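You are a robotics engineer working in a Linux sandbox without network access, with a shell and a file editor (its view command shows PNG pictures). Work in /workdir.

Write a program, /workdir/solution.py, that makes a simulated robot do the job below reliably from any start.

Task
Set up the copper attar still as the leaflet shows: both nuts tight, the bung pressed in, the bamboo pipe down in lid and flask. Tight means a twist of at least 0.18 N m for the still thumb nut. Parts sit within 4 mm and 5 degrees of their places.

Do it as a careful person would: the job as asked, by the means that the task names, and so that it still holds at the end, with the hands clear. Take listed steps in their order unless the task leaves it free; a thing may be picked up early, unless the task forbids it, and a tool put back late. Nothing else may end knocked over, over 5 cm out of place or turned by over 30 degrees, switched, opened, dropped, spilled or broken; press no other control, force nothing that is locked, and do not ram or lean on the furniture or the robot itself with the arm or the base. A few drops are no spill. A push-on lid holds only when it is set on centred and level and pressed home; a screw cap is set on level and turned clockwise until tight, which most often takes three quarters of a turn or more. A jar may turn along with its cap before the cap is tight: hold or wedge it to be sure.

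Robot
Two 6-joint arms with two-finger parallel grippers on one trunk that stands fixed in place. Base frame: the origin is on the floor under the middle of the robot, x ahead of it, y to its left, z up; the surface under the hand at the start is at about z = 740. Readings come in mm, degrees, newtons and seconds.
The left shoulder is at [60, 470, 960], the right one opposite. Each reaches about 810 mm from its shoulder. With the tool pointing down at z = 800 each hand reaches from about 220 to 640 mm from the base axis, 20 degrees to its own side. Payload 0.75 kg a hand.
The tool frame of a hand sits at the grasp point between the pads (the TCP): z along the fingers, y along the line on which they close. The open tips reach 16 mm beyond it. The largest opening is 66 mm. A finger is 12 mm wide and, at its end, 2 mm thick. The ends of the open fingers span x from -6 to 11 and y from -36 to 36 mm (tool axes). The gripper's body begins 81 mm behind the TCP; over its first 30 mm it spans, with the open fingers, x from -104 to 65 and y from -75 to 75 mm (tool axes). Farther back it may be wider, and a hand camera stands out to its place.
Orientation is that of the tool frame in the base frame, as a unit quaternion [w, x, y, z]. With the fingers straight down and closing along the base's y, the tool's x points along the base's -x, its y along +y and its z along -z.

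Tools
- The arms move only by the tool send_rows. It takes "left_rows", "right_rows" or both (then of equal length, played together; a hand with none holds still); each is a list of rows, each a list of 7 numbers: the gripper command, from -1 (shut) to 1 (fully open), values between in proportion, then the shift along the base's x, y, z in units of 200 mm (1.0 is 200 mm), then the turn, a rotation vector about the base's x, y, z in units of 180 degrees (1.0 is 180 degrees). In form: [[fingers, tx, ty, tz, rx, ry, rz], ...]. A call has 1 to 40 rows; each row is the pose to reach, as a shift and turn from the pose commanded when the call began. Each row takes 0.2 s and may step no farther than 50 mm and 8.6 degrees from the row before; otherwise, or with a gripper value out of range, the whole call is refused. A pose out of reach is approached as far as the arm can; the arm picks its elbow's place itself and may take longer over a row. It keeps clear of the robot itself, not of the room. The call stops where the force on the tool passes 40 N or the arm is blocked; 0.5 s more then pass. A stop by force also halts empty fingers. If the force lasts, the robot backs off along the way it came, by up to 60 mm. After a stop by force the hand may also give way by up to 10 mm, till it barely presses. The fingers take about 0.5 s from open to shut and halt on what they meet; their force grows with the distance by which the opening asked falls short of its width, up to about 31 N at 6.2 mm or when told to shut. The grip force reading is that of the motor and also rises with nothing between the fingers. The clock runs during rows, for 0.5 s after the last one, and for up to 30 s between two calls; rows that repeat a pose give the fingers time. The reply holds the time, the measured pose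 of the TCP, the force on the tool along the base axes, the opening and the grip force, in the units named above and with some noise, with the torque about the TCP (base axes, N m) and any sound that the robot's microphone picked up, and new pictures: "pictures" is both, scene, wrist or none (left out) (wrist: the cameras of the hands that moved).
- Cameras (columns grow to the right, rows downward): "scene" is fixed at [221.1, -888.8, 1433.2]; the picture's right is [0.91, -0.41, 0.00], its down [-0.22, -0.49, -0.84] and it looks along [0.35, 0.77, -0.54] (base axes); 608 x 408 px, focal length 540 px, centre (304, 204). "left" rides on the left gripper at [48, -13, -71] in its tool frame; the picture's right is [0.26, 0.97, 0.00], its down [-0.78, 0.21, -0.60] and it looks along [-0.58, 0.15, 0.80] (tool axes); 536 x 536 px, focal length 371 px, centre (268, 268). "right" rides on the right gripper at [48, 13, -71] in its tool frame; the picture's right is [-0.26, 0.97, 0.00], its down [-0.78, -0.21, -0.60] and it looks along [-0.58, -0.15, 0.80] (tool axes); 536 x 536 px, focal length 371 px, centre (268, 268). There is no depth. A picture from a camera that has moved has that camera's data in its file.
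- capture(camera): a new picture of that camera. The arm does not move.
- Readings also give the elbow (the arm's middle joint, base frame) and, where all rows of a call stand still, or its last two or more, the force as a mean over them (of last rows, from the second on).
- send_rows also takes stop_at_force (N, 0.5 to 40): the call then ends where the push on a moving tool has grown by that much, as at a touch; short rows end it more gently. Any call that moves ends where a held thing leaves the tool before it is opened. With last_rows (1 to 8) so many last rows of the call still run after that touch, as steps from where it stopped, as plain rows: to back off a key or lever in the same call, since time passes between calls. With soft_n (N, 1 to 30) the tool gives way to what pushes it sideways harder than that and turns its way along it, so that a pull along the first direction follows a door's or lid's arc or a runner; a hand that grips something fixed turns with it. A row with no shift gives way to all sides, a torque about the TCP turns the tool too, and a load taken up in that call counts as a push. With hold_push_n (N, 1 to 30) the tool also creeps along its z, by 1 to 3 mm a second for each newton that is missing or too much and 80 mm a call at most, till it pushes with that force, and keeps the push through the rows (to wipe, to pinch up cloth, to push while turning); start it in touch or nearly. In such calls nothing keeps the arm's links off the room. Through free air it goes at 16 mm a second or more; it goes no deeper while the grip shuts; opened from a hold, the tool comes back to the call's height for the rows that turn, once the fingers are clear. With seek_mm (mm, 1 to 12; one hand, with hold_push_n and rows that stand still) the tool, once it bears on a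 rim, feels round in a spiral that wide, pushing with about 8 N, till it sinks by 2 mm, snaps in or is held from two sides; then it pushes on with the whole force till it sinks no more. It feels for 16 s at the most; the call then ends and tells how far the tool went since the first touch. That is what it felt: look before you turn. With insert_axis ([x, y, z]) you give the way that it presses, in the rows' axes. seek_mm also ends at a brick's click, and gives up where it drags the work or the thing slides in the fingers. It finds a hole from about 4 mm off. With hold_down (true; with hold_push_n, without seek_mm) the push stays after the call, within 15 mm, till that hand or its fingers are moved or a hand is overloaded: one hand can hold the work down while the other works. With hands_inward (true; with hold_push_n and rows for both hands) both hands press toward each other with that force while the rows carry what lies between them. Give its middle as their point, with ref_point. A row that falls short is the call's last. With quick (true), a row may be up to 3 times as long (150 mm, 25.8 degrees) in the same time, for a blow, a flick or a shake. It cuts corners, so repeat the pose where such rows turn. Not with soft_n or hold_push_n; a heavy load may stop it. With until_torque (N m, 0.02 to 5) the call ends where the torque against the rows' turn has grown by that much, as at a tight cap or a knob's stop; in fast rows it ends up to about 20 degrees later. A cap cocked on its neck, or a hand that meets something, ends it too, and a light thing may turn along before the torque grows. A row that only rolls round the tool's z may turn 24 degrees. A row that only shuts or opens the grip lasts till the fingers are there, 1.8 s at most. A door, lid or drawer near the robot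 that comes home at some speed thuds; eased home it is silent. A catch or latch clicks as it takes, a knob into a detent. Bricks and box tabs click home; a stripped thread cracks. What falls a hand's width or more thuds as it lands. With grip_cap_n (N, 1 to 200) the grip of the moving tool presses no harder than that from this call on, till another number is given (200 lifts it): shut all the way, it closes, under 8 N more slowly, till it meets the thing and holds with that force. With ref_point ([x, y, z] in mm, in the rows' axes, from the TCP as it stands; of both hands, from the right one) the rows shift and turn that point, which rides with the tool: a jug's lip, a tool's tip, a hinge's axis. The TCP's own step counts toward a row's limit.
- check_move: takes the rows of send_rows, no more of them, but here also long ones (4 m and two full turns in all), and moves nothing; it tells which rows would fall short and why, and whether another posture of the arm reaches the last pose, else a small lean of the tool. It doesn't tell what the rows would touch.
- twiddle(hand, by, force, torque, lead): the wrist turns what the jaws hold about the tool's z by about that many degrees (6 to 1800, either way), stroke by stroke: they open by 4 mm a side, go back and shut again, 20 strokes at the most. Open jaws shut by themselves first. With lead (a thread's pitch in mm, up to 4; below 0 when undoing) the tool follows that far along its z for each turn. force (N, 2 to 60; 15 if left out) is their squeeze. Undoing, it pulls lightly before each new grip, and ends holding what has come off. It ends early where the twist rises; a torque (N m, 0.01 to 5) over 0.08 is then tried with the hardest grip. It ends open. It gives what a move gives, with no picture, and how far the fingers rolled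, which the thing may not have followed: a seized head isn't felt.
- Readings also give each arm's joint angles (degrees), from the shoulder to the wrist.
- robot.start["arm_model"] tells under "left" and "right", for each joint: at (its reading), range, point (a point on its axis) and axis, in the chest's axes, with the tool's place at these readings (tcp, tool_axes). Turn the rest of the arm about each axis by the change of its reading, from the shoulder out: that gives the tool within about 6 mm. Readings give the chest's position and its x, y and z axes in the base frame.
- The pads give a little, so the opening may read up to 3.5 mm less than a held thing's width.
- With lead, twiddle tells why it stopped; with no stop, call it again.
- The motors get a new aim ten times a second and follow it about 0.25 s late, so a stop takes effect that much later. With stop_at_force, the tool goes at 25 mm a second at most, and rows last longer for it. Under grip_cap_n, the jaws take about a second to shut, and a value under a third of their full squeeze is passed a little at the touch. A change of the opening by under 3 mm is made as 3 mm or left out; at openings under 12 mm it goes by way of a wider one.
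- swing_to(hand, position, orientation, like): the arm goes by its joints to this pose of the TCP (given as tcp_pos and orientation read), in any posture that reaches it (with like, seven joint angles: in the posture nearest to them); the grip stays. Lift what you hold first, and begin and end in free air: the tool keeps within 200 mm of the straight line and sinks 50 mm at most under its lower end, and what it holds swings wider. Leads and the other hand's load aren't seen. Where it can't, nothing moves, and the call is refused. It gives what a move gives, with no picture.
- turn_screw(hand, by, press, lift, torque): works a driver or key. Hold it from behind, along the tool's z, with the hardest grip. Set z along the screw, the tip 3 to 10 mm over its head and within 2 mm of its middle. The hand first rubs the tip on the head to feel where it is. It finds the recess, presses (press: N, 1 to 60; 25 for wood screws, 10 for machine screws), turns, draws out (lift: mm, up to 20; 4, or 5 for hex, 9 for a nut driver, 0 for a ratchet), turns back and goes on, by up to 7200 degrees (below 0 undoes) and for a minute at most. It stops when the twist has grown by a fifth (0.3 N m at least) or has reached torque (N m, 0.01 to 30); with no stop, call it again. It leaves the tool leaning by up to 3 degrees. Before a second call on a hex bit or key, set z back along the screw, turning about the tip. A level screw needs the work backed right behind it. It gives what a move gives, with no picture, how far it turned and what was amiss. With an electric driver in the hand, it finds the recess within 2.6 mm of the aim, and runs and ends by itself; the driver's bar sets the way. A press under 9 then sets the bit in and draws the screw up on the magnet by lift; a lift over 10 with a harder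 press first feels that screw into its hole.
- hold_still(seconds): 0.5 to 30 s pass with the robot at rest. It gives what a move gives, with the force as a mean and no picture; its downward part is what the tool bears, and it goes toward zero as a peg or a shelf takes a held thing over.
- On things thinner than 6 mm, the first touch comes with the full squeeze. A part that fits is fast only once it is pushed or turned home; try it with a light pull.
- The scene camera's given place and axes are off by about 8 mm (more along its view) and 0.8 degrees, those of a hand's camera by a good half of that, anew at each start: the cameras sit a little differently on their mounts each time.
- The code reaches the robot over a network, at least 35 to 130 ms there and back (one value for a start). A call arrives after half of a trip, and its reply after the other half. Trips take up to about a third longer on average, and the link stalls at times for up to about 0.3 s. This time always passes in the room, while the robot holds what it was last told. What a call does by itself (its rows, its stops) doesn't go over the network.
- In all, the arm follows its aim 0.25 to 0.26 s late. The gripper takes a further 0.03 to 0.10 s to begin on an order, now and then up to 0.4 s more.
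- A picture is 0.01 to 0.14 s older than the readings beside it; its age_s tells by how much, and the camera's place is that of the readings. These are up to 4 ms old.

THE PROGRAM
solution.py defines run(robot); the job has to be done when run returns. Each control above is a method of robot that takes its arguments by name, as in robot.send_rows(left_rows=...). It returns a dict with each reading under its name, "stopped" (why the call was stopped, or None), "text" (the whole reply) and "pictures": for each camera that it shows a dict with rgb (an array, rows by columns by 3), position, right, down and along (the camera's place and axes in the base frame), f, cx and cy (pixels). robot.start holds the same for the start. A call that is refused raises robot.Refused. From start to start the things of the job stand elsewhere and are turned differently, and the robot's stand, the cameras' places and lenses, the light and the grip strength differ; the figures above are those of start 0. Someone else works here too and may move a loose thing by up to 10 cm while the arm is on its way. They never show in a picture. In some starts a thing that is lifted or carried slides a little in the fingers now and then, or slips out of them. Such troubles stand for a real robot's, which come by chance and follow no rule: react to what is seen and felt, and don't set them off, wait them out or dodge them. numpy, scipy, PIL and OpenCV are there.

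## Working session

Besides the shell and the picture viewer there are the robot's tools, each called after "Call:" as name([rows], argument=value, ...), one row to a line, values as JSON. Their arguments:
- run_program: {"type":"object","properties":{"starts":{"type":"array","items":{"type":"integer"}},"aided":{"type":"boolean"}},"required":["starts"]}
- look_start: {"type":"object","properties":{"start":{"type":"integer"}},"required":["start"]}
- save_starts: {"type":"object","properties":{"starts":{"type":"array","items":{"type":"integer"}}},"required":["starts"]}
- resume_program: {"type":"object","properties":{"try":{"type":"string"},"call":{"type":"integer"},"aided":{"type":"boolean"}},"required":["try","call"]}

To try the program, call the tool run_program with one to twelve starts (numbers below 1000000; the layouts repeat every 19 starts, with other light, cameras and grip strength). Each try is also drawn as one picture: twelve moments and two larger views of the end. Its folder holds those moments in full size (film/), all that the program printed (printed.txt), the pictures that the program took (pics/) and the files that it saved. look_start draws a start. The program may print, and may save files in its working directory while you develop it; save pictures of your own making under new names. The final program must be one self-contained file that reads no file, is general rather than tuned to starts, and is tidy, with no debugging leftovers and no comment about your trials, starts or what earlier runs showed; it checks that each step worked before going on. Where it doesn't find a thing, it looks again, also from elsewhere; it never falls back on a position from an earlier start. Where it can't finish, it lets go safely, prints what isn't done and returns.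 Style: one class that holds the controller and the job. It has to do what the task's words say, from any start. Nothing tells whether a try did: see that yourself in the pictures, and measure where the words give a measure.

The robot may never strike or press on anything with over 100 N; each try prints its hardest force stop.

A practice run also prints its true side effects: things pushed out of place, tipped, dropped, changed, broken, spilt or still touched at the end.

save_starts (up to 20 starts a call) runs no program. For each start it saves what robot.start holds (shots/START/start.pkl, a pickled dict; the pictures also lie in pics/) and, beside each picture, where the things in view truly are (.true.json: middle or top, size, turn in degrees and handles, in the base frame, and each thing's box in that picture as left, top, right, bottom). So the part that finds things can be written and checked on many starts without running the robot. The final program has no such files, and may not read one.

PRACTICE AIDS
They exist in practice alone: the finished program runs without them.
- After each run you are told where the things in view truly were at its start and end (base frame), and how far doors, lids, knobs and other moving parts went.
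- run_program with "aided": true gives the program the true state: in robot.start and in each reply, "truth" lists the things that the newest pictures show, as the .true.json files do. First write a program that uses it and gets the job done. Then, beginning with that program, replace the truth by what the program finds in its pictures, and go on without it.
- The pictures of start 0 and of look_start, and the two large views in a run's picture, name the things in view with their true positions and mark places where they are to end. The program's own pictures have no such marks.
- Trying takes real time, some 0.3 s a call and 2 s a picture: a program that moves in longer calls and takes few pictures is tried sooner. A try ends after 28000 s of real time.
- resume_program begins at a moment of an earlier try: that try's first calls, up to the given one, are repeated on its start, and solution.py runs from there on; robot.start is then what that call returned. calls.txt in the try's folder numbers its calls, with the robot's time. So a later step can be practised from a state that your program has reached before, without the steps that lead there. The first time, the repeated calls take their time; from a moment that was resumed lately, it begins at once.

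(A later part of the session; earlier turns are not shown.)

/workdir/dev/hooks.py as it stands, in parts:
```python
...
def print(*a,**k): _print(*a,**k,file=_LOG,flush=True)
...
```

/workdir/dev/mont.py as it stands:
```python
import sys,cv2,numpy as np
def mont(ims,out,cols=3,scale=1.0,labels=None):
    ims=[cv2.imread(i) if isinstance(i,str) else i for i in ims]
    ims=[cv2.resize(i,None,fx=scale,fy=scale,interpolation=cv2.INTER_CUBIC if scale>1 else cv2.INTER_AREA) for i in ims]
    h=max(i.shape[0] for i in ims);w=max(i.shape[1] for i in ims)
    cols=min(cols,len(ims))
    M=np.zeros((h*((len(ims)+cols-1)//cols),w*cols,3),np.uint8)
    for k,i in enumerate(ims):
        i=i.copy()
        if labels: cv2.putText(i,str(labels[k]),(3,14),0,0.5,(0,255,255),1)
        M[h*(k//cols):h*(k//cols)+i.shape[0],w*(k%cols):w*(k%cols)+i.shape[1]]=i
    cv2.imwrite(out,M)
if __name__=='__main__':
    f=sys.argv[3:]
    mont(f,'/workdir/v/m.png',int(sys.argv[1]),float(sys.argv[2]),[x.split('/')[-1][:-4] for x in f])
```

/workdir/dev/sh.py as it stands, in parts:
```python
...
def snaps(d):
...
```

```bash
cd /workdir; cat src/b_parts.py | sed -n 1,203p; cat dev/p1.py dev/st.py dev/sh.py dev/sub.py dev/fake.py
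```

```text
# ---------------------------------------------------------------- the parts

COPPER, WOOD, YELLOW, PINK, BLUE, PALE, GREY, ANY = (1 << bit for bit in range(8))
UNSEEN = 0
EDGE_STEP = 1.5
THIN = 4.0


def spaced(extent):
    """Fractions that put points along an edge of this extent."""
    count = max(1, int(extent / EDGE_STEP))
    return (np.arange(count)[:, None] + 0.5) / count


def edge_rows(points, tangent, face_a, face_b):
    return np.stack(np.broadcast_arrays(points, tangent, face_a, face_b), axis=1)


def turned(colour, profile, at=SAME):
    """A body of revolution; its (r, z) profile runs out along the bottom and up the outside."""
    starts = np.array(profile, float)
    ends = np.roll(starts, -1, axis=0)
    along, extent = unit(ends - starts), length(ends - starts)
    faces = np.c_[along[:, 1], -along[:, 0]]
    edges, flanks = [], []
    for i, (radius, height) in enumerate(starts):
        under_thin_plate = faces[i - 1, 1] < -0.9 and faces[i, 0] > 0.99 and extent[i] < THIN
        if radius > 0 and not under_thin_plate:
            angle = 2 * np.pi * spaced(2 * np.pi * radius)
            out = np.c_[np.cos(angle), np.sin(angle), 0 * angle]
            sides = (out * face[0] + UP * face[1] for face in faces[[i - 1, i]])
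            edges.append(edge_rows(out * radius + UP * height, np.cross(UP, out), *sides))
        if faces[i, 0] > 0.05:
            points = starts[i] + spaced(extent[i]) * (ends[i] - starts[i])
            flanks += [np.r_[point, faces[i]] for point in points]
    walls = [(a, b) for a, b in zip(starts, ends) if a[0] + b[0] > 0]
    return Record(colour=colour, at=at, edges=np.vstack(edges), flanks=np.array(flanks), walls=walls)


def tube(colour, inner, outer, bottom, top, at=SAME):
    return turned(colour, [(inner, bottom), (outer, bottom), (outer, top), (inner, top)], at)


def block(colour, x, y, z, at=SAME):
    bounds, axes, edges = np.sort(np.array([x, y, z], float)), np.eye(3), []
    size = bounds[:, 1] - bounds[:, 0]
    for axis, i, j in itertools.product(range(3), (0, 1), (0, 1)):
        u, v = (axis + 1) % 3, (axis + 2) % 3
        points = bounds[:, 0] + size * (spaced(size[axis]) * axes[axis] + i * axes[u] + j * axes[v])
        if size[Z] >= THIN or points[0, Z] > bounds[Z, 1] - 0.01:
            edges.append(edge_rows(points, axes[axis], axes[u] * (2 * i - 1), axes[v] * (2 * j - 1)))
    return Record(colour=colour, at=at, edges=np.vstack(edges), walls=None, bounds=bounds)


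def solid(period, *pieces):
    """A part made of pieces; it looks the same after a turn by period (0: any turn)."""
    edges = np.vstack([p.edges @ p.at[:3, :3].T + np.outer([1, 0, 0, 0], p.at[:3, 3]) for p in pieces])
    colours = np.concatenate([np.full(len(p.edges), p.colour, np.uint8) for p in pieces])
    points = edges[:, 0]
    middle = (points.min(axis=0) + points.max(axis=0)) / 2
    return Record(period=period, pieces=pieces, edges=edges, colours=colours, points=points,
                  sharp=(edges[:, 2] * edges[:, 3]).sum(axis=1) < 0.65,
                  middle=middle, radius=length(points - middle).max())


def cane(start, end, cut_off=False):
    """A length of bamboo between two (x, z) points, with round ends unless its start is cut off."""
    run = np.subtract(end, start)
    cap = np.array([(0, -8), (4, -6.9), (6.9, -4), (8, 0)])
    profile = np.vstack([[(0, 0), (8, 0)] if cut_off else cap, cap[::-1] * (1, -1) + (0, length(run))])
    return turned(YELLOW, profile, shift(start[0], 0, start[1]) @ turn(Y, np.degrees(np.arctan2(*run))))


PLATE, FIRE_X, TUB_X, STUD_Y, LEG_X = 14.0, -85.0, 90.0, 73.0, 87.5
BOTH = (1, -1)
SHAPES = dict(
    stove=solid(
        360, block(ANY, (-170, 170), (-85, 85), (0, 14)),
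        turned(COPPER, [(63.8, 14), (76, 14), (76, 93), (73.8, 95), (65.2, 95), (63.5, 93)], shift(FIRE_X)),
        tube(ANY, 24, 27.5, 14, 19.3, shift(FIRE_X)), tube(COPPER, 53.8, 59.8, 14, 20.7, shift(TUB_X))),
    leaflet=solid(
        360, block(PALE, (-210, 210), (0, 299), (-2, 0), shift(0, -96, 1) @ turn(X, 62))),
    pot=solid(
        180, turned(COPPER, [(0, 0), (36, 0), (48.6, 8.8), (56.8, 21), (59.4, 38), (58.3, 54), (54.3, 69.6),
                             (48.4, 83), (48.4, 90), (62, 90), (62, 93.2), (48.7, 93.2), (48.9, 99.6),
                             (46, 99.6), (46, 82), (55, 54), (54, 21), (33, 3), (0, 3)]),
        *(tube(PALE | GREY, 0, 3, 93.2, 121, shift(y=s * STUD_Y)) for s in BOTH),
        *(block(YELLOW, (-11, 11), (61 * s, 84 * s), (90, 93.2)) for s in BOTH),
        *(block(YELLOW | WOOD | COPPER, (-10, 10), (58 * s, 82 * s), (29.1, 33)) for s in BOTH)),
    lid=solid(
        180, turned(COPPER, [(10.5, 0), (62, 0), (62, 3), (46.8, 3), (41, 12.9), (27, 24.6), (13, 29.2),
                             (13, 52), (10.5, 52)]),
        *(block(YELLOW, (-11, 11), (61 * s, 85.5 * s), (0, 3)) for s in BOTH),
        *(tube(YELLOW, 0, 4, 2.9, 3.05, shift(y=s * STUD_Y)) for s in BOTH)),
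    tub=solid(0, turned(BLUE, [(0, 0), (51.4, 0), (60, 64), (56.7, 64), (48.7, 4), (30, 4), (30, 10.5),
                               (27, 10.5), (27, 4), (0, 4)])),
    flask=solid(0, turned(COPPER, [(0, 0), (24.2, 0), (24.5, 9.3), (35.1, 21), (40.7, 36.3), (41, 49.7),
                                   (35.4, 66.8), (14.7, 87.6), (14.7, 120.8), (16.5, 122), (16.7, 125.2),
                                   (11.5, 125.2), (11.5, 20), (0, 20)])),
    basket=solid(
        0, tube(YELLOW | WOOD, 37.6, 40, 0, 42), tube(YELLOW | WOOD, 6.1, 9.5, 0, 60),
        tube(PINK, 9.5, 37.6, 33, 36)),
    ring=solid(0, turned(PALE, [(52.5, 0), (58.7, 0), (61, 2.3), (61, 5.7), (58.7, 8), (52.5, 8),
                                (50.2, 5.7), (50.2, 2.3)])),
    rack=solid(
        360, block(WOOD, (-110, 110), (-25, 25), (0, 10)),
        block(WOOD, (-18, 18), (-18, 18), (10, 84), shift(-LEG_X)),
        block(WOOD, (-18, 18), (-18, 18), (10, 27.5), shift(LEG_X))),
    pipe=solid(
        360, cane((-LEG_X, 56), (-LEG_X, 98), True), cane((-LEG_X, 98), (-77.5, 106.1)),
        cane((-77.5, 106.1), (80, 77)), cane((80, 77), (LEG_X, 68)), cane((LEG_X, 0), (LEG_X, 68), True)),
    sieve=solid(
        0, tube(UNSEEN, 0, 30, 0, 18), tube(PALE, 0, 42.2, 18, 20.3),
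        turned(PALE | GREY, [(0, 20.3), (4.8, 20.3), (4.8, 85), (2.3, 91), (0, 91)])),
    holder=solid(
        180, block(WOOD, (-50, 50), (-22, 22), (0, 12)),
        *(tube(ANY, 0, 2, 12, 20, shift(28 * s)) for s in BOTH)),
    burner=solid(
        0, turned(YELLOW, [(0, 0), (21.5, 0), (22, 16.6), (8.8, 20.8), (8.8, 29.5), (0, 29.5)]),
        tube(ANY, 0, 3.1, 29.5, 34)),
    bung=solid(0, turned(WOOD, [(8.8, 0), (10.8, 0), (11.4, 12), (17, 12), (17, 24), (10.6, 24), (8.8, 21.3)])),
    nut=solid(0, turned(YELLOW, [(2.9, 0), (6.2, 0), (6.2, 6.6), (12.4, 6.6), (12.4, 16), (2.9, 16)])))


def shape_of(name):
    return SHAPES[name.split()[0]]


def tipped_attitudes(shape):
    """The ways in which a part can lie on the table when it doesn't stand upright."""
    hull = cv2.convexHull(shape.points[:, 1:].astype(np.float32))
    corners = cv2.approxPolyDP(hull, shape.radius / 20, True)[:, 0]
    attitudes = []
    for side in np.roll(corners, -1, axis=0) - corners:
        angle = np.degrees(np.arctan2(side[1], side[0])) % 360
        if length(side) > 0.6 * shape.radius and 20 < angle < (340 if shape.period == 360 else 190):
            tipped = turn(X, -angle)
            headings = turn(Z, [0] if shape.period == 360 else [0, 180] if shape.period else np.arange(0, 360, 15))
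            attitudes += list(shift(z=-apply(tipped, shape.points)[:, Z].min()) @ headings @ tipped)
    return attitudes


def wall_distances(walls, origin, ray):
    """For each wall of a turned piece, how far the rays go till they cross it (nan: never)."""
    rr, ro, oo = ((a[:, :2] * b[:, :2]).sum(axis=1) for a, b in ((ray, ray), (ray, origin), (origin, origin)))
    for (r0, z0), (r1, z1) in walls:
        if z0 == z1:
            way = (z0 - origin[:, Z]) / ray[:, Z]
            square = oo + 2 * way * ro + way * way * rr
            yield np.where((square - r0 * r0) * (square - r1 * r1) < 0, way, np.nan)
            continue
        slope = (r1 - r0) / (z1 - z0)
        radius, growth = r0 + slope * (origin[:, Z] - z0), slope * ray[:, Z]
        a, b, c = rr - growth ** 2, ro - radius * growth, oo - radius ** 2
        root = np.sqrt(b * b - a * c)
        for way in ((-b - root) / a, (-b + root) / a):
            height = origin[:, Z] + way * ray[:, Z]
            yield np.where((height - z0) * (height - z1) < 0, way, np.nan)


def first_hit(thing, origins, rays, skin=0.4):
    """How far unit rays go till they meet a thing."""
    ways = np.full(len(origins), np.inf)
    to_middle = apply(thing.pose, thing.shape.middle) - origins
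    ahead = np.maximum((to_middle * rays).sum(axis=1), 0)
    near = np.flatnonzero(length(to_middle) ** 2 - ahead ** 2 < thing.shape.radius ** 2)
    for piece in thing.shape.pieces if len(near) else ():
        frame = thing.pose @ piece.at
        origin, ray = (origins[near] - frame[:3, 3]) @ frame[:3, :3], rays[near] @ frame[:3, :3]
        with np.errstate(all="ignore"):
            if piece.walls:
                hits = np.array(list(wall_distances(piece.walls, origin, ray)))
            else:
                slabs = (piece.bounds.T[:, None] - origin) / ray
                hits = np.array([slabs.min(axis=0).max(axis=1), slabs.max(axis=0).min(axis=1)])
                hits[:, ~(hits[0] < hits[1])] = np.nan
            ways[near] = np.minimum(ways[near], np.where(hits > skin, hits, np.inf).min(axis=0))
    return ways


def outline(shape, eye):
    """The edges that show from an eye: points, tangents, outward directions, colours, silhouette flags."""
    points, tangents, face_a, face_b = shape.edges.transpose(1, 0, 2)
    front_a, front_b = ((face * (eye - points)).sum(axis=1) > 0 for face in (face_a, face_b))
    rim = front_a != front_b
    keep = (rim | (shape.sharp & front_a)) & (shape.colours != UNSEEN)
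    found = [(points[keep], tangents[keep], (face_a + face_b)[keep], shape.colours[keep], rim[keep])]
    for piece, side in itertools.product(shape.pieces, BOTH):
        if not piece.walls or piece.colour == UNSEEN:
            continue
        local = apply(inverse(piece.at), eye)
        r, z, out_r, out_z = piece.flanks.T
        cosine = (r + out_z * (z - local[Z]) / out_r) / max(length(local[:2]), 1e-6)
        keep = abs(cosine) < 0.97
        angle = np.arctan2(local[Y], local[X]) + side * np.arccos(np.clip(cosine, -1, 1))
        radial = np.c_[np.cos(angle), np.sin(angle)]
        at, along, out = (np.c_[radial * a[:, None], b][keep] @ piece.at[:3, :3].T
                          for a, b in ((r, z), (-out_z, out_r), (out_r, out_z)))
        found.append((at + piece.at[:3, 3], along, out,
                      np.full(len(at), piece.colour, np.uint8), np.ones(len(at), bool)))
    return [np.concatenate(column) for column in zip(*found)]


"plans of all steps, from the true layouts"
from n1 import *
def world(s):
    b=StillBuilder(Record(start={}));k=0
    for n,t in layout(s):
        if n=='nut': k+=1;n='nut %d'%k
        sh=shape_of(n);R=turn(Z,t['yaw'])@turn(X,t['tilt'] if 'nut' in n else 0)
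        if n=='leaflet': p=shift(*t['centre'][:2],740)@R
        elif 'nut' in n: p=shift(*t['centre'])@R@shift(z=-8)
        else: p=shift(*t['centre'][:2],752.5 if n=='pipe' else 740)@R
        b.suppose(n,p)
    return b
if __name__=='__main__':
  only=sys.argv[2:]
  for s in eval(sys.argv[1]):
    b=world(s);o=[]
    for n in SEATS:
        if n in b.things and (not only or n.split()[0] in only):
          try:
            for k in range(3):
                t0=time.time();p=b.plan(n);o.append('%s:%s%.0f/t%.0f%s'%(n,p.arm.name[0],p.cost,lean(p.grasp@DOWN),'' if p.spot is None else '>'))
                if n=='pipe': o.append('x%.0f %.1fs'%(p.grasp[0,3],time.time()-t0))
                if p.spot is None: break
                b.suppose(n,p.spot)
          except RuntimeError as e: o.append(n+':NONE')
        b.suppose(n,b.seat_pose(n));b.built.append(n)
    print(s,' '.join(o),flush=True)
"st.py run call tag: a snapshot's state as a state file"
import pickle,sys
d='/workdir/runs/'+sys.argv[1];f=open(d+'/views.pkl','rb')
while 1:
    e=pickle.load(f)
    if e[1]==int(sys.argv[2]): pickle.dump(e[2],open(d+'/state_%s.pkl'%sys.argv[3],'wb'));print(e[0]);break
"""sh.py run call... : overlays of the snapshots"""
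from off import *
def snaps(d):
    d='/workdir/runs/'+d;f=open(d+'/views.pkl','rb');pics={e[0]:e[3]['pictures'] for e in load(d) if e[1]=='capture'};out={}
    while True:
        try: tag,n,s,vs=pickle.load(f)
        except EOFError: return out
        b=StillBuilder(Record(start={}))
        for a,x in zip(b.arms,s['arms']): vars(a).update(x)
        for k,p in s['things'].items(): b.suppose(k,p)
        vars(b).update(s['rest'])
        for c,a,q,gap,lens,bl in vs:
            v=Record(arm=b.arms[a=='right'],joints=q,gap=gap,lens=lens,rgb=pics[c][a]['rgb'],tag=tag,n=c,distances={},blinds=[Record(shape=x,pose=p) for x,p in zip((FOREARM_SHAPE,HAND_SHAPE,FINGER_SHAPE,FINGER_SHAPE),bl)]);out[c]=(b,v)
if __name__=='__main__':
    ims=[];lab=[];sc=float(os.environ.get('SC',1))
    for a in sys.argv[1:]:
        if 'start' in a: S=snaps(a);continue
        b,v=S[max(k for k in S if k<=int(a))];b.develop(v);ims.append(draw(b,v,sc));lab.append('%d %s'%(v.n,v.tag))
    mont(ims,'../v/m.png',int(os.environ.get('C',3)),1,lab)
import os
os.chdir('/workdir/src')
def sub(f,a,b,c=1):
    f=[x for x in os.listdir('.') if x.startswith(f) and x.endswith('.py')][0]
    s=open(f).read();assert a in s,(f,a);open(f,'w').write(s.replace(a,b,c))
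def cut(f,a,z,b):
    "replace from a up to (not including) z"
    f=[x for x in os.listdir('.') if x.startswith(f) and x.endswith('.py')][0]
    s=open(f).read();i=s.index(a);j=s.index(z,i+1) if z else len(s);open(f,'w').write(s[:i]+b+s[j:])
"a kinematic stand-in for the robot, to catch slips of the pen"
from sh import *
import still
class Fake:
    class Refused(Exception): pass
    def __init__(s,b): s.n=0;s.b=b;s.cmd={a.name:a.command.copy() for a in b.arms};s.gap={a.name:66. for a in b.arms}
    def r(s):
        s.n+=1;o=dict(stopped=None,text='',time_s=0,heard='snap')
        for a in s.b.arms:
            q=joint_angles(a.side,s.cmd[a.name]);sag,fr=servo_lag(q);P=tool_pose(a.side,q+sag-fr*a.slack);n=a.name
            w=a.plan.hold.width-1.5 if a.plan else 0
            o.update({n+'_tcp_pos':P[:3,3],n+'_orientation':Rotation.from_matrix(P[:3,:3]).as_quat()[[3,0,1,2]],n+'_wrist_force':[0,0,0],n+'_mean force':[0,0,0],
              n+'_torque':[0,0,0.4*any(6<t.turns and not s.b.is_tight(k) for k,t in s.b.threads.items())],n+'_finger_gap':24 if abs(s.gap[n]-18)<.01 else max(s.gap[n],w)})
        return o
    def send_rows(s,**k):
        for n in s.cmd:
            if n+'_rows' in k:
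                r=np.array(k[n+'_rows'][-1]);s.gap[n]=33*(r[0]+1);s.cmd[n]=about(s.cmd[n][:3,3],motion(r[1:]*np.repeat([200,180],3)))@s.cmd[n]
        return s.r()
    def swing_to(s,hand,position,orientation):
        P=shift(*position);P[:3,:3]=Rotation.from_quat(np.array(orientation)[[1,2,3,0]]).as_matrix();s.cmd[hand]=P;return s.r()
b=snaps('045_start2')[254][0];b.robot=Fake(b);b.reply=b.robot.r();rng=np.random.default_rng(1);still.DEBUG=False
b.photograph=lambda arm:Record(arm=arm,joints=b.joints(arm))
def refit(views,names,spread,frame=None):
    n=names[0]
    if n in SEATS and not any(a.held==n for a in b.arms) and b.misfit(n)[0]<8: b.things[n].pose=shift(*rng.normal(size=2)*(.3+1.5*(n in('lid','flask') and 'nut 2' in b.built and n in b.built)))@b.seat_pose(n)@turn(Z,heading(inverse(b.seat_pose(n))@b.things[n].pose))
    return .9
b.refit=refit;b.best_pose=lambda *a,**k:.9
for m in ('nudge','install','clamp','centre','line_up'):
    def w(f):
        def g(*a): print(f.__name__,a[0],flush=True);return f(*a)
        g.__name__=f.__name__;return g
    setattr(b,m,w(getattr(b,m)))
_l=b.lower
def low(arm,goal,*a):
    try: return _l(arm,goal,*a)
    except RuntimeError:
        import traceback;traceback.print_stack(limit=3);print(a[0],np.round(b.solve(arm,goal)),np.round(b.joints(arm)),arm.trim);raise
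b.lower=low
b.find_attitude=lambda *a:.9
b.get_ready=lambda *a:None
b.run();b.feel_for_hole(b.arms[0]);b.nudge('tub',b.along_stove(np.ones(2)),0);b.nudge('lid',shift(1),4,LUGS);print(b.robot.n)
```

```bash
cd /workdir; awk '/== saved clamp_lid/{p=1} /== saved insta_tub/{p=0} p' runs/047_start15/dev.txt | cut -c1-330
```

```text
== saved clamp_lid call 644 t=1272 cpu 279
  nut 2 [0.94, 0.86] 19.7/1.4 6.1/0.1 4.5/0.4 2.8/0.5 2.7/0.4 0.7/0.2 |  nut 2 [0.94, 0.87] | 0.10 0.10 0.11 0.11 0.11 end#659 0.76 [-0.8 -2.1  0.6] 24.3 [469.9 -83.7 906.2]
  nut 2 [0.27, 0.91] -1.0/0.7 | 0.13 0.09 0.10 0.10 0.10 end#669 1.53 [-0.5  0.1 -1.7] 24.3 [469.9 -86.8 906.3]
  nut 2 [0.83, 0.89] 2.1/1.3 6.8/1.4 3.2/1.4 0.7/0.9 | 0.10 0.11 0.10 0.07 0.09 end#682 2.29 [-0.2  0.8  0. ] 24.7 [470.9 -86.5 906.3]
  nut 2 [0.64, 0.91] 3.1/0.3 3.2/0.6 0.7/1.0 | 0.12 0.10 0.12 0.12 0.12 end#694 3.06 [-1.2  1.   0. ] 24.9 [472.2 -86.1 905. ]
  nut 2 [0.91, 0.91] -0.3/1.8 | 0.09 0.10 0.07 0.12 0.12 end#704 3.82 [-0.5 -0.5 -0.3] 24.9 [472.5 -86.  904.9]
  nut 2 [0.84, 0.91] 2.7/1.6 3.0/0.5 2.0/1.7 -1.7/0.4 -1.5/1.9 | 0.11 0.09 0.08 0.10 0.10 end#718 4.58 [-1.  -0.2 -2.4] 24.3 [472.9 -86.3 903.5]
  nut 2 [0.88, 0.88] 4.3/1.2 2.7/1.9 -3.9/0.9 2.2/1.5 3.3/0.5 3.1/0.9 -4.2/0.8 3.1/0.7 4.0/0.4 3.7/1.5 -3.2/0.1 -0.6/1.9 | 0.11 0.11 0.11 end#737 5.01 [-1.7  0.8 -0.5] 24.3 [473.2 -86.1 903.4]
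  nut 1 [0.56, 0.84] 30.5/3.6 14.4/2.6 4.2/2.0 -0.3/0.8 |  nut 1 [0.94, 0.91] | 0.13 end#749 0.14 [-1.   0.4  1.4] 25.3 [616.6 -73.2 906.4]
 1.1/3.7 1.6/2.2 0.7/0.7 | 0.13 end#754 0.28 [ 1.1 -3.4  1.3] 25.5 [616.6 -73.2 906.4]
 | 0.13 end#756 0.42 [ 0.8 -2.6  2. ] 25.3 [616.6 -73.2 906.4]
  nut 1 [0.91, 0.9] | 0.13 end#759 0.56 [ 0.  -1.9  1.5] 24.9 [616.8 -73.2 906.5]
 | 0.14 end#761 0.69 [-0.3 -1.3  1.9] 25.1 [616.8 -73.2 906.5]
 | 0.10 end#763 0.83 [-1.1  0.3  1.6] 25.3 [616.8 -73.2 906.5]
  nut 1 [0.93, 0.9] | 0.12 end#766 0.97 [-0.7 -1.5  1.5] 24.9 [616.8 -73.  906.5]
 | 0.13 end#768 1.11 [-1.  -0.1  2. ] 24.9 [616.8 -73.  906.5]
 | 0.12 end#770 1.25 [-0.9  0.3  3. ] 24.9 [616.8 -73.  906.5]
  nut 1 [0.84, 0.91] 2.4/1.6 2.2/0.7 1.9/1.9 -0.4/0.6 | 0.14 end#777 1.39 [ 1.1 -4.3  0.9] 24.9 [617.5 -71.  905.3]
 | 0.10 end#779 1.53 [-1.5 -1.4 -0. ] 25.6 [617.5 -71.  905.3]
 | 0.11 end#781 1.67 [-0.2 -1.7  1.7] 25.1 [617.5 -71.  905.3]
  nut 1 [0.91, 0.9] 1.2/2.8 2.3/1.3 0.6/2.2 -0.8/0.5 | 0.11 end#788 1.81 [ 0.3 -2.5 -1. ] 25.3 [617.2 -71.  905.1]
 | 0.13 end#790 1.94 [ 0.  -3.3  1.1] 25.5 [617.2 -71.  905.1]
 | 0.13 end#792 2.08 [ 0.2 -3.3  1.4] 24.9 [617.2 -71.  905.1]
  nut 1 [0.92, 0.91] | 0.11 end#795 2.22 [-0.2 -2.7  2. ] 24.9 [616.9 -71.2 904.8]
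 | 0.11 end#797 2.36 [-0.2 -2.7  1.3] 25.3 [616.9 -71.2 904.8]
 0.6/1.8 | 0.25 end#800 2.50 [-1.1 -1.1  1.2] 25.1 [616.9 -71.2 904.8]
  nut 1 [0.87, 0.91] 1.1/2.8 1.6/0.3 | 0.14 end#805 2.64 [ 0.1 -2.3  2.2] 24.9 [617.4 -72.  904.2]
  nut 1 [0.94, 0.92] 0.9/2.1 1.4/1.0 | 0.13 end#810 2.78 [ 0.3 -1.7  2. ] 25.3 [617.4 -72.  904.3]
  nut 1 [0.9, 0.89] | 0.13 end#813 2.92 [-0.  -1.4  2. ] 25.3 [617.2 -72.1 904.1]
  nut 1 [0.91, 0.91] | 0.16 end#816 3.06 [ 0.8 -2.3  2.3] 24.9 [616.7 -71.7 904. ]
  nut 1 [0.94, 0.91] | 0.01 end#819 3.19 [ 0.1 -2.1  2. ] 25.1 [616.8 -71.8 904. ]
  nut 1 [0.93, 0.9] | 0.10 end#822 3.33 [-0.1 -0.4  2.2] 25.3 [616.5 -72.  903.8]
  nut 1 [0.92, 0.89] | 0.29 end#825 3.47 [-0.5 -0.9  2.3] 24.7 [616.5 -71.7 904. ]
  nut 1 [0.94, 0.91] 0.9/2.3 -0.4/0.8 | 0.34 end#830 3.61 [-1.  -1.9 -0.6] 25.3 [616.4 -71.8 903.8]
  nut 1 [0.62, 0.9] -5.0/1.0 -0.8/1.9 | 0.78 end#835 3.75 [-2.1 -1.3 -0.6] 24.9 [615.4 -74.4 904. ]
  nut 2 [0.22, 0.91] 18.3/2.3 11.6/1.4!1 -0.2/0.3 |  nut 2 [0.94, 0.9] | 0.09 0.11 0.13 0.07 0.13 0.13 0.07 0.11 0.11 0.15 0.14 0.10 0.08 0.13 0.11 0.08 0.14 0.12 0.11 end#866 5.78 [-2.7  1.  -1.1] 24.3 [473.6 -80.7 902.7]
  nut 2 [0.93, 0.91] 0.5/2.1 0.5/1.2 | 0.08 0.13 0.11 0.10 0.06 0.16 0.13 0.16 0.13 0.15 0.19 0.41 end#884 6.28 [-1.4  0.4  1.2] 24.3 [473.4 -80.9 902.7]
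  stove [0.93, 0.9]  lid [0.8, 0.79]  lid [0.91, 0.91]  nut 1 [0.9, 0.91]  nut 2 [0.75, 0.84]  misfit 2.1 z0.3 t0.5
  misfit 1.1 z-0.3 t0.5

== saved centr_pot call 893 t=1847 cpu 308
  stove [0.87, 0.85]  lid [0.78, 0.75]  lid [0.95, 0.92]  nut 1 [0.74, 0.91]  nut 2 [0.9, 0.84]  pot [-0.  -4.5] [ 1.2 -5.2]
  misfit 7.8 z1.8 t0.8
 plan lid right cost 4.9 tilt 26 w 26 at (546,-76,898) lean 1 
  confirm#902 0.97 33.2/1.4!1 20.0/1.6 9.9/1.5 8.8/1.1 5.3/1.4 |  confirm#908 0.98 3.4/0.9 2.2/0.1 -0.7/0.5 | 0.1/1.9 0.0/5.0 1.1/6.3 3.7/4.2 5.2/2.8 5.1/0.3 5.6/1.7 4.2/2.4 | 1.1/0.2 2.2/2.3 2.7/1.7 2.0/0.8 | 1.3/2.0 1.1/2.2 1.3/1.6 1.1/0.2 1.2/0.2 1.2/0.1 1.2/0.2 1.2/0.1 1.2/0.4 1.1/1.3 1.1/1.6 |  stove [0.89, 0.88]  lid [0.73
  misfit 2.0 z1.7 t0.4
 plan lid right cost 4.8 tilt 26 w 26 at (542,-77,898) lean 0 
  confirm#952 0.94 35.5/1.5 19.7/0.4!1 11.3/0.5 8.4/0.7 5.5/0.8 |  confirm#958 0.92 0.5/1.6 0.5/1.1 1.1/1.0 1.1/1.2 -2.2/1.0 | 0.3/2.4 0.4/4.6 0.6/4.8 1.9/4.2 1.6/1.6 | | 2.4/0.6 2.4/0.6 2.3/0.3 2.2/0.8 2.1/0.9 1.6/1.5 1.3/1.2 1.1/1.0 1.1/1.0 1.6/0.6 |  stove [0.92, 0.89]  lid [0.59, 0.82]  lid [0.94, 0.92]  nut 1 [0.87, 0.9]  n
  misfit 3.5 z1.8 t0.7
 plan lid right cost 4.8 tilt 26 w 26 at (541,-77,898) lean 1 
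  confirm#998 0.93 30.8/1.5 19.6/0.2!1 10.4/0.4 9.3/0.2 8.2/0.5 4.3/0.6!1 |  confirm#1005 0.98 4.1/0.6 0.2/1.2!1 0.0/0.6 | 0.2/1.0 0.2/4.3 0.1/5.2 2.0/5.0 4.2/2.6 | 6.1/2.2 4.0/2.1 4.0/2.3 3.5/1.0 | 1.1/1.5 1.1/0.9 1.0/0.9 0.7/2.2 0.4/2.9 0.5/3.2 0.5/3.0 0.8/1.5 0.7/1.5 0.7/1.4 0.8/1.2 0.8/1.3 0.7/1.3 0.9/0.7 0.9/0.7 0.8/0.5!2 |
  misfit 4.0 z1.8 t0.6
```

```bash
cd /workdir; for s in 0 1 3 4 11 24 31; do echo "=== $s"; awk '/== saved clamp_lid/{p=1} /== saved centr/{p=0} p' runs/047_start$s/dev.txt | python3 -c "
import sys,re
prev=None;o=[]
for l in sys.stdin:
    m=re.search(r'\|([^|]*) end#(\d+) ([\d.]+) \[(.*?)\] ([\d.]+) \[(.*?)\]',l)
    if m:
        t=[float(x) for x in m[1].split() if re.fullmatch(r'-?[\d.]+',x)];n=float(m[3]);x=float(m[6].split()[0])
        if t and (max(t)>0.2 or min(t)<0): o.append('%.2f@x%.0f:%s'%(n,x,','.join('%.2f'%a for a in t[-5:])))
    if 'Setback' in l: o.append('SETBACK')
print(' | '.join(o))
"; done; cat runs/047_start15/printed.txt | head
```

```text
=== 0
SETBACK | 6.15@x625:0.10,0.15,0.21 | SETBACK | 6.24@x627:0.31 | 6.28@x624:0.42 | 6.07@x482:0.13,0.19,0.17,0.24,0.29 | 6.15@x482:0.18,0.34 | 6.19@x482:0.47
=== 1
6.15@x629:0.17,0.19,0.29 | 6.19@x629:0.38 | 6.24@x629:0.44 | 6.03@x486:0.13,0.17,0.19,0.20,0.26 | 6.07@x485:0.33 | 6.11@x485:0.48
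=== 3
SETBACK | 5.99@x576:0.14,0.18,0.27 | 6.07@x576:0.23,0.36 | 6.11@x577:0.28 | 6.03@x433:0.24,0.15,0.19,0.16,0.27 | 6.11@x432:0.24,0.28 | 6.15@x431:0.43
=== 4
6.11@x575:0.13,0.08,0.12,0.24,0.34 | 6.15@x576:0.44 | 5.93@x434:0.15,0.13,0.15,0.24 | 5.97@x434:0.29 | 6.01@x434:0.29 | 6.06@x434:0.30
=== 11
6.08@x506:0.17,0.25 | 6.17@x507:0.23,0.37 | 6.21@x508:0.41 | 6.07@x364:0.19,0.17,0.18,0.21,0.26 | 6.15@x364:0.24,0.35 | 6.19@x364:0.42
=== 24
6.11@x653:0.12,0.17,0.23,0.29 | 6.15@x653:0.32 | 6.19@x652:0.43 | 6.03@x512:0.20,0.21,0.13,0.25,0.32 | 6.07@x512:0.30 | 6.15@x512:0.20,0.44
=== 31
6.13@x545:0.24,0.31 | 6.17@x545:0.34 | 6.21@x545:0.38 | 6.03@x402:0.18,0.17,0.19,0.22,0.32 | 6.07@x402:0.42
```

```bash
cd /workdir; awk '/== saved clamp_lid/{p=1} /== saved centr/{p=0} p' runs/047_start3/dev.txt | cut -c1-260 | sed -n 8,40p; ls runs/047_start3; cat dev/off.py | head -50; cat dev/n1.py | head -30
```

```text
  nut 1 [0.88, 0.84] 4.0/2.0 3.8/0.5 -0.2/1.6 | 0.13 0.12 0.16 end#610 5.01 [-0.4  1.4 -0.6] 24.4 [449.5 109.9 904.3]
  nut 2 [0.14, 0.86] 17.8/4.3 4.6/1.7 4.6/1.0!1 4.8/2.0 4.2/1.5 1.6/1.5 |  nut 2 [0.93, 0.9] 10.3/2.2 -0.3/1.7 | 0.11 0.17 end#628 0.24 [-0.1  2.5 -0.6] 25.6 [594.7 110.1 906.7]
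 -0.1/1.8 | 0.11 0.11 end#632 0.47 [-0.4  3.2 -0. ] 25.0 [594.7 110.1 906.7]
  nut 2 [0.91, 0.9] -0.2/2.4 -3.4/2.0!1 2.1/1.0 -0.8/0.3 | 0.12 0.14 end#640 0.71 [0.9 2.8 1.5] 24.8 [594.4 109.8 906.5]
 | 0.11 0.12 end#643 0.94 [0.2 3.1 0.5] 25.2 [594.4 109.8 906.5]
  nut 2 [0.87, 0.91] 1.5/1.0 | 0.04 0.12 end#648 1.18 [0.4 2.  2.3] 25.2 [596.3 110.5 904.6]
 | 0.15 0.13 end#651 1.42 [0.6 3.2 0.9] 25.6 [596.3 110.5 904.6]
  nut 2 [0.93, 0.91] -0.3/2.7 -0.6/0.4 | 0.11 0.12 end#657 1.65 [ 1.9  1.8 -0.3] 26.0 [596.7 110.4 904.7]
 | 0.12 0.13 end#660 1.89 [ 1.6  3.8 -1.3] 25.2 [596.7 110.4 904.7]
  nut 2 [0.31, 0.9] -0.1/1.8 | 0.10 0.09 end#665 2.12 [1.4 2.8 0. ] 25.2 [600.1 110.3 904.5]
 | 0.12 0.11 end#668 2.36 [1.4 2.7 0.9] 25.0 [600.1 110.3 904.5]
  nut 2 [0.63, 0.91] -2.0/1.8 -6.2/2.4!2 -6.4/4.6!8 -7.4/10.0!12 |Setback: the left arm stopped: stopped in row 3 (left hand): the force on the tool passed its limit at 152 N (the readings are from after the stop); the commanded pose is now the measured one.
  stove [0.16, 0.21, 0.45]  lid [0.12, 0.23, 0.72]  lid [0.85, 0.82]  nut 1 [0.26, 0.82]  nut 2 [0.55, 0.83]  pot [-31.2  -4.3] [-30.1  -4.8]
  misfit 8.2 z5.5 t25.8
 plan lid left cost 4.1 tilt 14 w 26 at (498,152,894) lean 26 
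  confirm#687 0.88 33.3/0.4!1 19.3/0.5!2 11.4/0.3!1 7.8/0.5 6.4/1.6 |  confirm#693 0.87 2.1/3.0 -0.2/0.7 | -0.1/1.2 1.5/2.5 | 2.9/4.1 3.1/3.1 3.0/2.3 2.3/2.3 2.0/2.4 3.0/1.7 2.2/1.1 | 2.2/0.8 2.2/0.6 2.1/0.6 1.7/1.5 1.0/1.8 1.0/1.8 1.0/1.9 1.1/2.4!3 |  stove [
  misfit 0.4 z0.9 t0.2
  nut 2 [0.88, 0.86] 12.8/3.4 13.4/3.2 15.7/1.4 |  nut 2 [0.85, 0.88] 1.5/2.2 -4.4/1.9 2.5/2.6 3.5/1.0 2.8/2.3 0.3/0.8 | 0.13 0.15 end#744 2.61 [-0.2  1.4  0.1] 24.8 [577.7 132.6 903.2]
 -1.2/2.2 -1.6/2.4 0.8/1.0 | 0.11 0.11 end#751 2.86 [0.2 1.3 1.2] 24.8 [577.7 132.6 903.2]
  nut 2 [0.92, 0.87] | 0.10 0.12 end#756 3.11 [ 0.4  0.4 -1.2] 24.8 [577.7 132.6 903.1]
 | 0.12 0.17 end#760 3.36 [-0.3  2.2 -1.1] 24.8 [577.7 132.6 903.1]
  nut 2 [0.91, 0.86] | 0.11 0.13 end#765 3.61 [-0.4  0.2 -1. ] 24.6 [577.4 132.5 903. ]
 | 0.11 0.10 end#769 3.86 [-0.7  0.5 -1.1] 24.4 [577.4 132.5 903. ]
  nut 2 [0.54, 0.86] -2.1/1.5 -1.3/2.1 -0.2/0.3 | 0.13 0.13 end#777 4.11 [ 0.2  0.5 -0.2] 24.4 [576.8 132.8 901.7]
 | 0.11 0.14 end#781 4.36 [ 0.6  0.5 -0.8] 24.4 [576.8 132.8 901.7]
  nut 2 [0.9, 0.89] | 0.10 0.11 end#786 4.61 [ 0.4  0.4 -0.8] 24.4 [576.9 132.7 901.7]
 | 0.10 0.11 end#790 4.86 [ 0.5  0.8 -0.9] 24.4 [576.9 132.7 901.7]
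  nut 2 [0.91, 0.85] | 0.15 0.08 0.12 end#796 5.11 [ 0.9  0.6 -0.4] 24.4 [576.6 132.5 901.6]
 | 0.12 0.13 0.09 0.15 0.14 0.10 end#804 5.36 [ 0.6  0.2 -0.8] 24.4 [576.6 132.5 901.6]
  nut 2 [0.93, 0.89] | 0.11 0.09 0.09 0.14 0.12 0.12 end#813 5.61 [ 0.6  0.3 -0.2] 24.4 [576.3 132.4 901.5]
 | 0.12 0.12 0.10 0.09 0.14 0.17 end#821 5.86 [ 0.5  0.8 -1.6] 24.4 [576.3 132.4 901.5]
  nut 2 [0.69, 0.87] | 0.14 0.18 0.27 end#827 5.99 [ 0.8 -0.   0.7] 24.4 [576.1 132.4 900.1]
  nut 2 [0.88, 0.85] | 0.23 0.36 end#831 6.07 [-0.3 -2.9  0.1] 24.4 [576.1 132.3 900.1]
calls.txt
dev.txt
film.png
printed.txt
solution.py
state_centr_pot.pkl
state_clamp_lid.pkl
state_get_r_parts.pkl
state_insta_basket.pkl
state_insta_bung.pkl
state_insta_burner.pkl
state_insta_flask.pkl
state_insta_lid.pkl
state_insta_nut 1.pkl
state_insta_nut 2.pkl
state_insta_pipe.pkl
state_insta_pot.pkl
state_insta_ring.pkl
state_insta_sieve.pkl
state_insta_tub.pkl
state_line__flask.pkl
state_press_bung.pkl
"""offline helpers: rebuild a StillBuilder and its views from a log"""
import sys,time,pickle,os,glob
from still import *
import still;still.DEBUG=True
from logw import load
from mont import mont
NAMES={'clay stove':'stove','spirit burner':'burner','still pot':'pot','steam sieve':'sieve','petal basket':'basket','sealing ring':'ring','still lid':'lid','cooling tub':'tub','receiver flask':'flask','bamboo pipe':'pipe','still thumb nut':'nut','cork bung':'bung','nut holder':'holder','pipe holder':'rack','leaflet':'leaflet'}
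def things_of(r):
    t=r.get('truth') or [];return t['things'] if isinstance(t,dict) else t
def survey_of(d,n=20):
    L=load(d);b=StillBuilder(Record(start=L[0][3]));views=[];wall={'left':[],'right':[]};tr={}
    for _,name,kw,r in L:
        for x in things_of(r):
            if x['name'] in NAMES: tr[NAMES[x['name']],tuple(np.round(np.array(x['centre'])/5))]=x
        if name=='capture':
            b.robot=Record(capture=lambda **k:r);arm=b.arms[kw['camera']=='right'];v=b.photograph(arm)
            (wall[arm.name] if lean(b.tool(arm))<133 and b.tool(arm)[2,3]>1060 else views).append(v)
            if len(views)==n: break
        elif 'left_tcp_pos' in r: b.reply=r
    for arm in b.arms: arm.mount,q=fit_mount(wall[arm.name][:3],arm.mount);arm.q=q
    return b,views,[(k[0],x) for k,x in tr.items()]
def err(b,name,tr):
    t=b.things[name];m=apply(t.pose,[0,0,t.shape.middle[2]]);c=[x for k,x in tr if k==name.split()[0]]
    if not c: return name+'?'
    x=min(c,key=lambda x:length(m-x['centre']));p=t.shape.period
    return '%s(%.1f,%.1f%s)'%(name,*(m-x['centre'])[:2],',%.1f'%((heading(t.pose)-x['yaw']+p/2)%p-p/2) if p else ',z%.1f,t%d/%d'%(m[2]-x['centre'][2],lean(t.pose),x['tilt']) if 'nut' in name or lean(t.pose)>3 else '')
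def draw(b,v,sc=1.5,names=None):
    im=cv2.resize(v.rgb[...,::-1],None,fx=sc,fy=sc,interpolation=cv2.INTER_CUBIC)
    for n in names or b.things:
        s,o,w=b.match(v,n,4)
        for (x,y),ok,rim in zip((s.pixels+.5)*sc-.5,(w>0)&(abs(o)<.8+.5*s.scale),s.rim): cv2.circle(im,(int(x*8),int(y*8)),6,((0,255,0) if rim else (255,255,0)) if ok else (255,0,255),-1,16,3)
    return im
def closeups(items,name,per=4,size=440,dots=True,also=()):
    "items: (b,view); the nearest well-seen views of a part, from different sides"
    c=[]
    for b,v in items:
        for n in b.things:
            if n.split()[0]!=name: continue
            t=b.things[n];C=b.camera(v);P=apply(inverse(C)@t.pose,t.shape.points);uv=project(v.lens,P);ok=sample(v.flags,uv[:,None])[:,0]>0;e=apply(inverse(t.pose),C[:3,3])-t.shape.middle
            if not t.shape.period: e=np.array([length(e[:2]),0,e[2]])
            c.append((ok.mean()**4/length(e),unit(e),b,v,uv,n))
    c.sort(key=lambda a:-a[0]);ch=[];ims=[]
    for a in c:
        if all(a[1]@x[1]<.97 for x in ch) and len(ch)<per: ch.append(a)
    for _,_,b,v,uv,n in ch:
        uv=uv.clip(0,535);m=(uv.max(0)+uv.min(0))/2;sc=size/np.ptp(uv,axis=0).max()/1.2
        A=np.array([[-sc,0,size/2+sc*m[0]],[0,-sc,size/2+sc*m[1]]]);im=cv2.warpAffine(v.rgb[...,::-1],A,(size,size),flags=cv2.INTER_CUBIC)
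        for k in (n,*also):
            s=b.edges_in(v,k)
            for (x,y),rim in zip(s.pixels@A[:,:2].T+A[:,2],s.rim): dots and cv2.circle(im,(int(x*8),int(y*8)),6,(0,255,0) if rim else (255,255,0),-1,16,3)
from off import *
import json
def layout(s):
    out={}
    for c in ('scene','left','right'):
        for t in json.load(open(f'/workdir/shots/{s}/pics/000_{c}.true.json'))['things']:
            if t['name'] in NAMES: out[NAMES[t['name']],round(t['centre'][0]),round(t['centre'][1])]=t
    return [(k[0],t) for k,t in out.items()]
if __name__=='__main__':
  for s in range(19):
    b=StillBuilder(Record(start={}))
    t=[t for n,t in layout(s) if n=='stove'][0]
    b.suppose('stove',shift(*t['centre'][:2],740)@turn(Z,t['yaw']))
    for n in list(SEATS)[:8]: b.suppose(n,b.seat_pose(n))
    o=[];t0=time.time()
    for n in NUTS:
        a,st=b.stroke_for(n,b.things[n].pose[:3,3]);q=b.solve(a,shift(*b.things[n].pose[:3,3])@st)
        o.append('%s %s tilt %.0f skew %.0f sweep %d j3 %.0f-%.0f j2 %.0f'%(b.things[n].pose[:2,3].round(),a.name,lean(st[0]@DOWN),np.degrees(st[0][2,1]),5*len(st)-5,q[:,2].min(),q[:,2].max(),np.ptp(q[:,1])))
    print(s,' | '.join(o),'%.1f'%(time.time()-t0))
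```

```bash
cd /workdir; for s in 0 1 3 4 11 15 24 31; do echo "=== $s"; awk '/== saved clamp_lid/{p=1} /== saved insta_tub/{p=0} p' runs/047_start$s/dev.txt | grep -o -E 'pot \[.*\]|Setback.{60}|misfit.*|== saved [a-z_]*' | tr '\n' ';' | cut -c1-900; echo; done; cd dev; python3 n1.py
```

```text
=== 0
== saved clamp_lid;pot [ 0.2 -4.2] [ 1.6 -5.7];misfit 7.4 z0.5 t0.3;pot [-1.4  0.9] [-1.8  0. ];misfit 1.0 z0.7 t0.1;pot [0.  4.3] [-0.1  4.9];misfit 5.2 z0.9 t0.6;pot [-0.2  2. ] [-0.7  2.9];misfit 3.2 z1.0 t0.7;misfit 1.1 z-0.4 t0.1;misfit 1.6 z-0.0 t0.5;== saved centr_pot;pot [0.2 3.3] [-0.2  4.5];misfit 5.6 z0.7 t0.3;pot [-1.4 -0.5] [-1.9  0.3];misfit 1.3 z0.9 t0.1;

=== 1
== saved clamp_lid;misfit 1.1 z-0.3 t0.4;misfit 1.6 z0.2 t0.6;== saved centr_pot;pot [0.6 2.9] [0.9 4.1];misfit 7.1 z0.6 t0.5;pot [-1.  -0.3] [-0.9 -0. ];misfit 1.2 z0.7 t0.1;

=== 3
== saved clamp_lid;Setback: the left arm stopped: stopped in row 3 (left hand): the fo;pot [-31.2  -4.3] [-30.1  -4.8];misfit 8.2 z5.5 t25.8;pot [ 0.2 -0.6] [-0.9  0.5];misfit 0.4 z0.9 t0.2;misfit 2.0 z-0.2 t0.6;misfit 2.5 z0.4 t0.6;== saved centr_pot;pot [-0.7 -2.8] [-1.2 -2.6];misfit 4.0 z0.5 t0.5;

=== 4
== saved clamp_lid;misfit 0.1 z-0.1 t0.0;misfit 0.7 z0.1 t0.0;== saved centr_pot;pot [0.4 3.3] [-0.   3.8];misfit 5.7 z0.0 t0.6;pot [-1.6  1.3] [-1.9  1.7];misfit 2.7 z0.3 t0.2;

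=== 11
== saved clamp_lid;misfit 1.2 z-0.1 t0.5;misfit 1.2 z-0.0 t0.3;== saved centr_pot;pot [-0.  -3.5] [ 0.2 -2.5];misfit 4.6 z0.7 t0.4;Setback: the left arm stopped: stopped in row 2 (left hand): the fo;pot [-0.8 -3.3] [-0.6 -2. ];misfit 3.8 z0.9 t0.3;

=== 15
== saved clamp_lid;misfit 2.1 z0.3 t0.5;misfit 1.1 z-0.3 t0.5;== saved centr_pot;pot [-0.  -4.5] [ 1.2 -5.2];misfit 7.8 z1.8 t0.8;pot [-1.2  0.2] [ 0.1 -0.9];misfit 2.0 z1.7 t0.4;pot [-0.6  1.2] [0.4 0.6];misfit 3.5 z1.8 t0.7;pot [-0.6 -2.1] [ 0.2 -2.6];misfit 4.0 z1.8 t0.6;

=== 24
== saved clamp_lid;misfit 3.8 z-0.3 t1.3;misfit 3.4 z-0.7 t0.8;== saved centr_pot;pot [0.8 4.8] [1.2 5.3];misfit 6.6 z0.5 t0.4;pot [-0.8  0.8] [-0.3  1.6];misfit 2.7 z0.4 t0.1;

=== 31
== saved clamp_lid;misfit 0.3 z0.3 t0.0;misfit 0.2 z-0.2 t0.0;== saved centr_pot;pot [1.2 3.7] [1.1 3.7];misfit 5.7 z1.3 t0.1;pot [ 0.3 -1.1] [ 0.3 -1. ];misfit 4.1 z0.9 t0.1;pot [-0.3 -1.4] [-0.1 -1.2];misfit 4.3 z1.3 t0.1;

0 [625.  87.] left tilt 32 skew -10 sweep 45 j3 32-40 j2 5 | [480.  95.] left tilt 1 skew 0 sweep 275 j3 41-41 j2 0 0.9
1 [626. 155.] left tilt 30 skew -10 sweep 85 j3 34-56 j2 11 | [480. 155.] left tilt 1 skew 0 sweep 275 j3 61-61 j2 0 1.1
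2 [489.  29.] left tilt 18 skew 0 sweep 90 j3 36-50 j2 8 | [343.  29.] left tilt 1 skew 0 sweep 275 j3 62-62 j2 0 1.5
3 [603. 118.] left tilt 28 skew -10 sweep 75 j3 37-52 j2 8 | [457. 113.] left tilt 1 skew 0 sweep 275 j3 57-57 j2 0 1.0
4 [572. 131.] left tilt 18 skew 0 sweep 90 j3 36-50 j2 8 | [427. 133.] left tilt 1 skew 0 sweep 275 j3 72-72 j2 0 1.2
5 [648. 151.] left tilt 32 skew -10 sweep 65 j3 34-49 j2 8 | [503. 159.] left tilt 1 skew 0 sweep 275 j3 54-54 j2 0 1.0
6 [538.  86.] left tilt 21 skew 0 sweep 110 j3 33-56 j2 12 | [392.  86.] left tilt 1 skew 0 sweep 270 j3 68-68 j2 0 1.3
7 [575.  54.] left tilt 30 skew -10 sweep 65 j3 33-48 j2 8 | [429.  49.] left tilt 1 skew 0 sweep 275 j3 43-43 j2 0 1.0
8 [588.  36.] left tilt 37 skew -10 sweep 65 j3 31-51 j2 10 | [442.  36.] left tilt 8 skew 0 sweep 135 j3 37-49 j2 6 0.9
9 [538.  86.] left tilt 21 skew 0 sweep 110 j3 33-56 j2 12 | [392.  86.] left tilt 1 skew 0 sweep 270 j3 68-68 j2 0 1.2
10 [615.  36.] left tilt 37 skew -10 sweep 30 j3 30-36 j2 3 | [470.  38.] left tilt 16 skew 0 sweep 115 j3 39-55 j2 9 0.8
11 [507.  25.] left tilt 21 skew 0 sweep 80 j3 32-46 j2 8 | [362.  33.] left tilt 1 skew 0 sweep 275 j3 58-58 j2 0 1.3
12 [542. -31.] right tilt 30 skew 10 sweep 80 j3 34-54 j2 10 | [397. -39.] right tilt 1 skew 0 sweep 275 j3 51-51 j2 0 1.1
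13 [538.  86.] left tilt 21 skew 0 sweep 110 j3 33-56 j2 12 | [392.  86.] left tilt 1 skew 0 sweep 270 j3 68-68 j2 0 1.2
14 [583.  91.] left tilt 23 skew 0 sweep 60 j3 33-43 j2 5 | [437.  76.] left tilt 1 skew 0 sweep 275 j3 51-51 j2 0 1.1
15 [461. -85.] right tilt 1 skew 0 sweep 275 j3 46-46 j2 0 | [606. -73.] right tilt 32 skew 10 sweep 55 j3 32-45 j2 7 0.9
16 [545.  83.] left tilt 23 skew 0 sweep 105 j3 34-57 j2 12 | [399.  78.] left tilt 1 skew 0 sweep 275 j3 64-64 j2 0 1.3
17 [506. -23.] right tilt 23 skew 0 sweep 85 j3 33-51 j2 10 | [361. -25.] right tilt 1 skew 0 sweep 275 j3 56-56 j2 0 1.4
18 [682. 135.] left tilt 42 skew -10 sweep 40 j3 33-46 j2 7 | [537. 143.] left tilt 8 skew 0 sweep 135 j3 37-49 j2 7 0.8
```

```bash
cd /workdir; cut -c1-220 runs/047_start10/dev.txt | tail -32; echo; cut -c1-220 runs/047_start13/dev.txt | tail -22; cd dev; python3 - <<'E'
from sh import *
for d in ('047_start10','047_start13'):
    S=snaps(d);print([(k,v.tag) for k,(b,v) in S.items()])
E
```

```text
== saved get_r_parts call 0 t=0 cpu 1
{'nut 1': '(379,-158,751)', 'nut 2': '(360,-29,740)'} ['nut']

== saved insta_burner call 62 t=110 cpu 69
  misfit 334.0 z-15.0 t0.0
Setback: no grasp takes the burner to its place.
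  burner [0.97, 0.94]  close#68 burner True 0.97
  misfit 334.1 z-14.9 t0.1
Setback: no grasp takes the burner to its place.
  burner [0.98, 0.94]  close#73 burner True 0.97
  misfit 334.0 z-14.8 t0.3
Setback: no grasp takes the burner to its place.
  burner [0.97, 0.95]  close#77 burner True 0.98
  misfit 334.1 z-14.7 t0.3
Setback: no grasp takes the burner to its place.
Not done: install burner, install pot, install sieve, install basket, install ring, install lid, install nut 1, install nut 2, clamp lid, centre pot, install tub, install flask, install bung, press home bung, line up fla


== saved get_r_parts call 0 t=0 cpu 1
  close#72 nut 2 True 0.94
 plan nut 2 left cost 71.2 tilt 18 w 25.5 at (589,72,739) lean 0 via(518,448)
  confirm#75 0.71 35.1/0.6 19.0/0.8 11.8/0.9 8.2/0.7 2.1/2.9 1.3/2.6 8.7/0.7 9.0/0.1 8.8/1.7 8.2/0.3 8.0/1.5 7.1/1.0 5.7/0.5 |Setback: the nut 2 isn't where it was.
  close#102 nut 2 True 0.95
 plan nut 2 left cost 71.1 tilt 18 w 25.5 at (589,72,740) lean 0 via(518,448)
  confirm#105 0.76 36.7/1.0 17.1/0.8 11.5/0.7 6.5/1.7 |Setback: the nut 2 isn't where it was.
  close#123 nut 2 True 0.95
 plan nut 2 left cost 71.7 tilt 18 w 25.5 at (589,72,739) lean 0 via(518,448)
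  confirm#126 0.78 33.2/0.9 19.7/1.5 8.6/2.1 7.2/0.5 7.7/0.9 6.4/0.4 |Setback: the nut 2 isn't where it was.
  close#146 nut 2 True 0.94
 plan nut 2 left cost 71.6 tilt 18 w 25.5 at (588,72,740) lean 0 via(518,448)
Setback: the nut 2 isn't where it was.
{'nut 1': '(276,-278,740)', 'nut 2': '(588,72,740)'} ['nut']
Not done: get ready parts, install burner, install pot, install sieve, install basket, install ring, install lid, install nut 1, install nut 2, clamp lid, centre pot, install tub, install flask, install bung, press home 
[(64, 'close burner'), (68, 'close burner'), (70, 'close burner'), (73, 'close burner'), (75, 'close burner'), (77, 'close burner')]
[(67, 'close nut 2'), (72, 'close nut 2'), (75, 'FAIL confirm'), (89, 'FAIL confirm'), (97, 'close nut 2'), (102, 'close nut 2'), (105, 'FAIL confirm'), (110, 'FAIL confirm'), (118, 'close nut 2'), (123, 'close nut 2'), (126, 'FAIL confirm'), (133, 'FAIL confirm'), (141, 'close nut 2'), (146, 'FAIL confirm'), (149, 'FAIL confirm')]
```

```bash
cd /workdir/dev; SC=1 C=3 python3 sh.py 047_start13 72 75 89 149 047_start10 64 68
```

```text
(no output)
```

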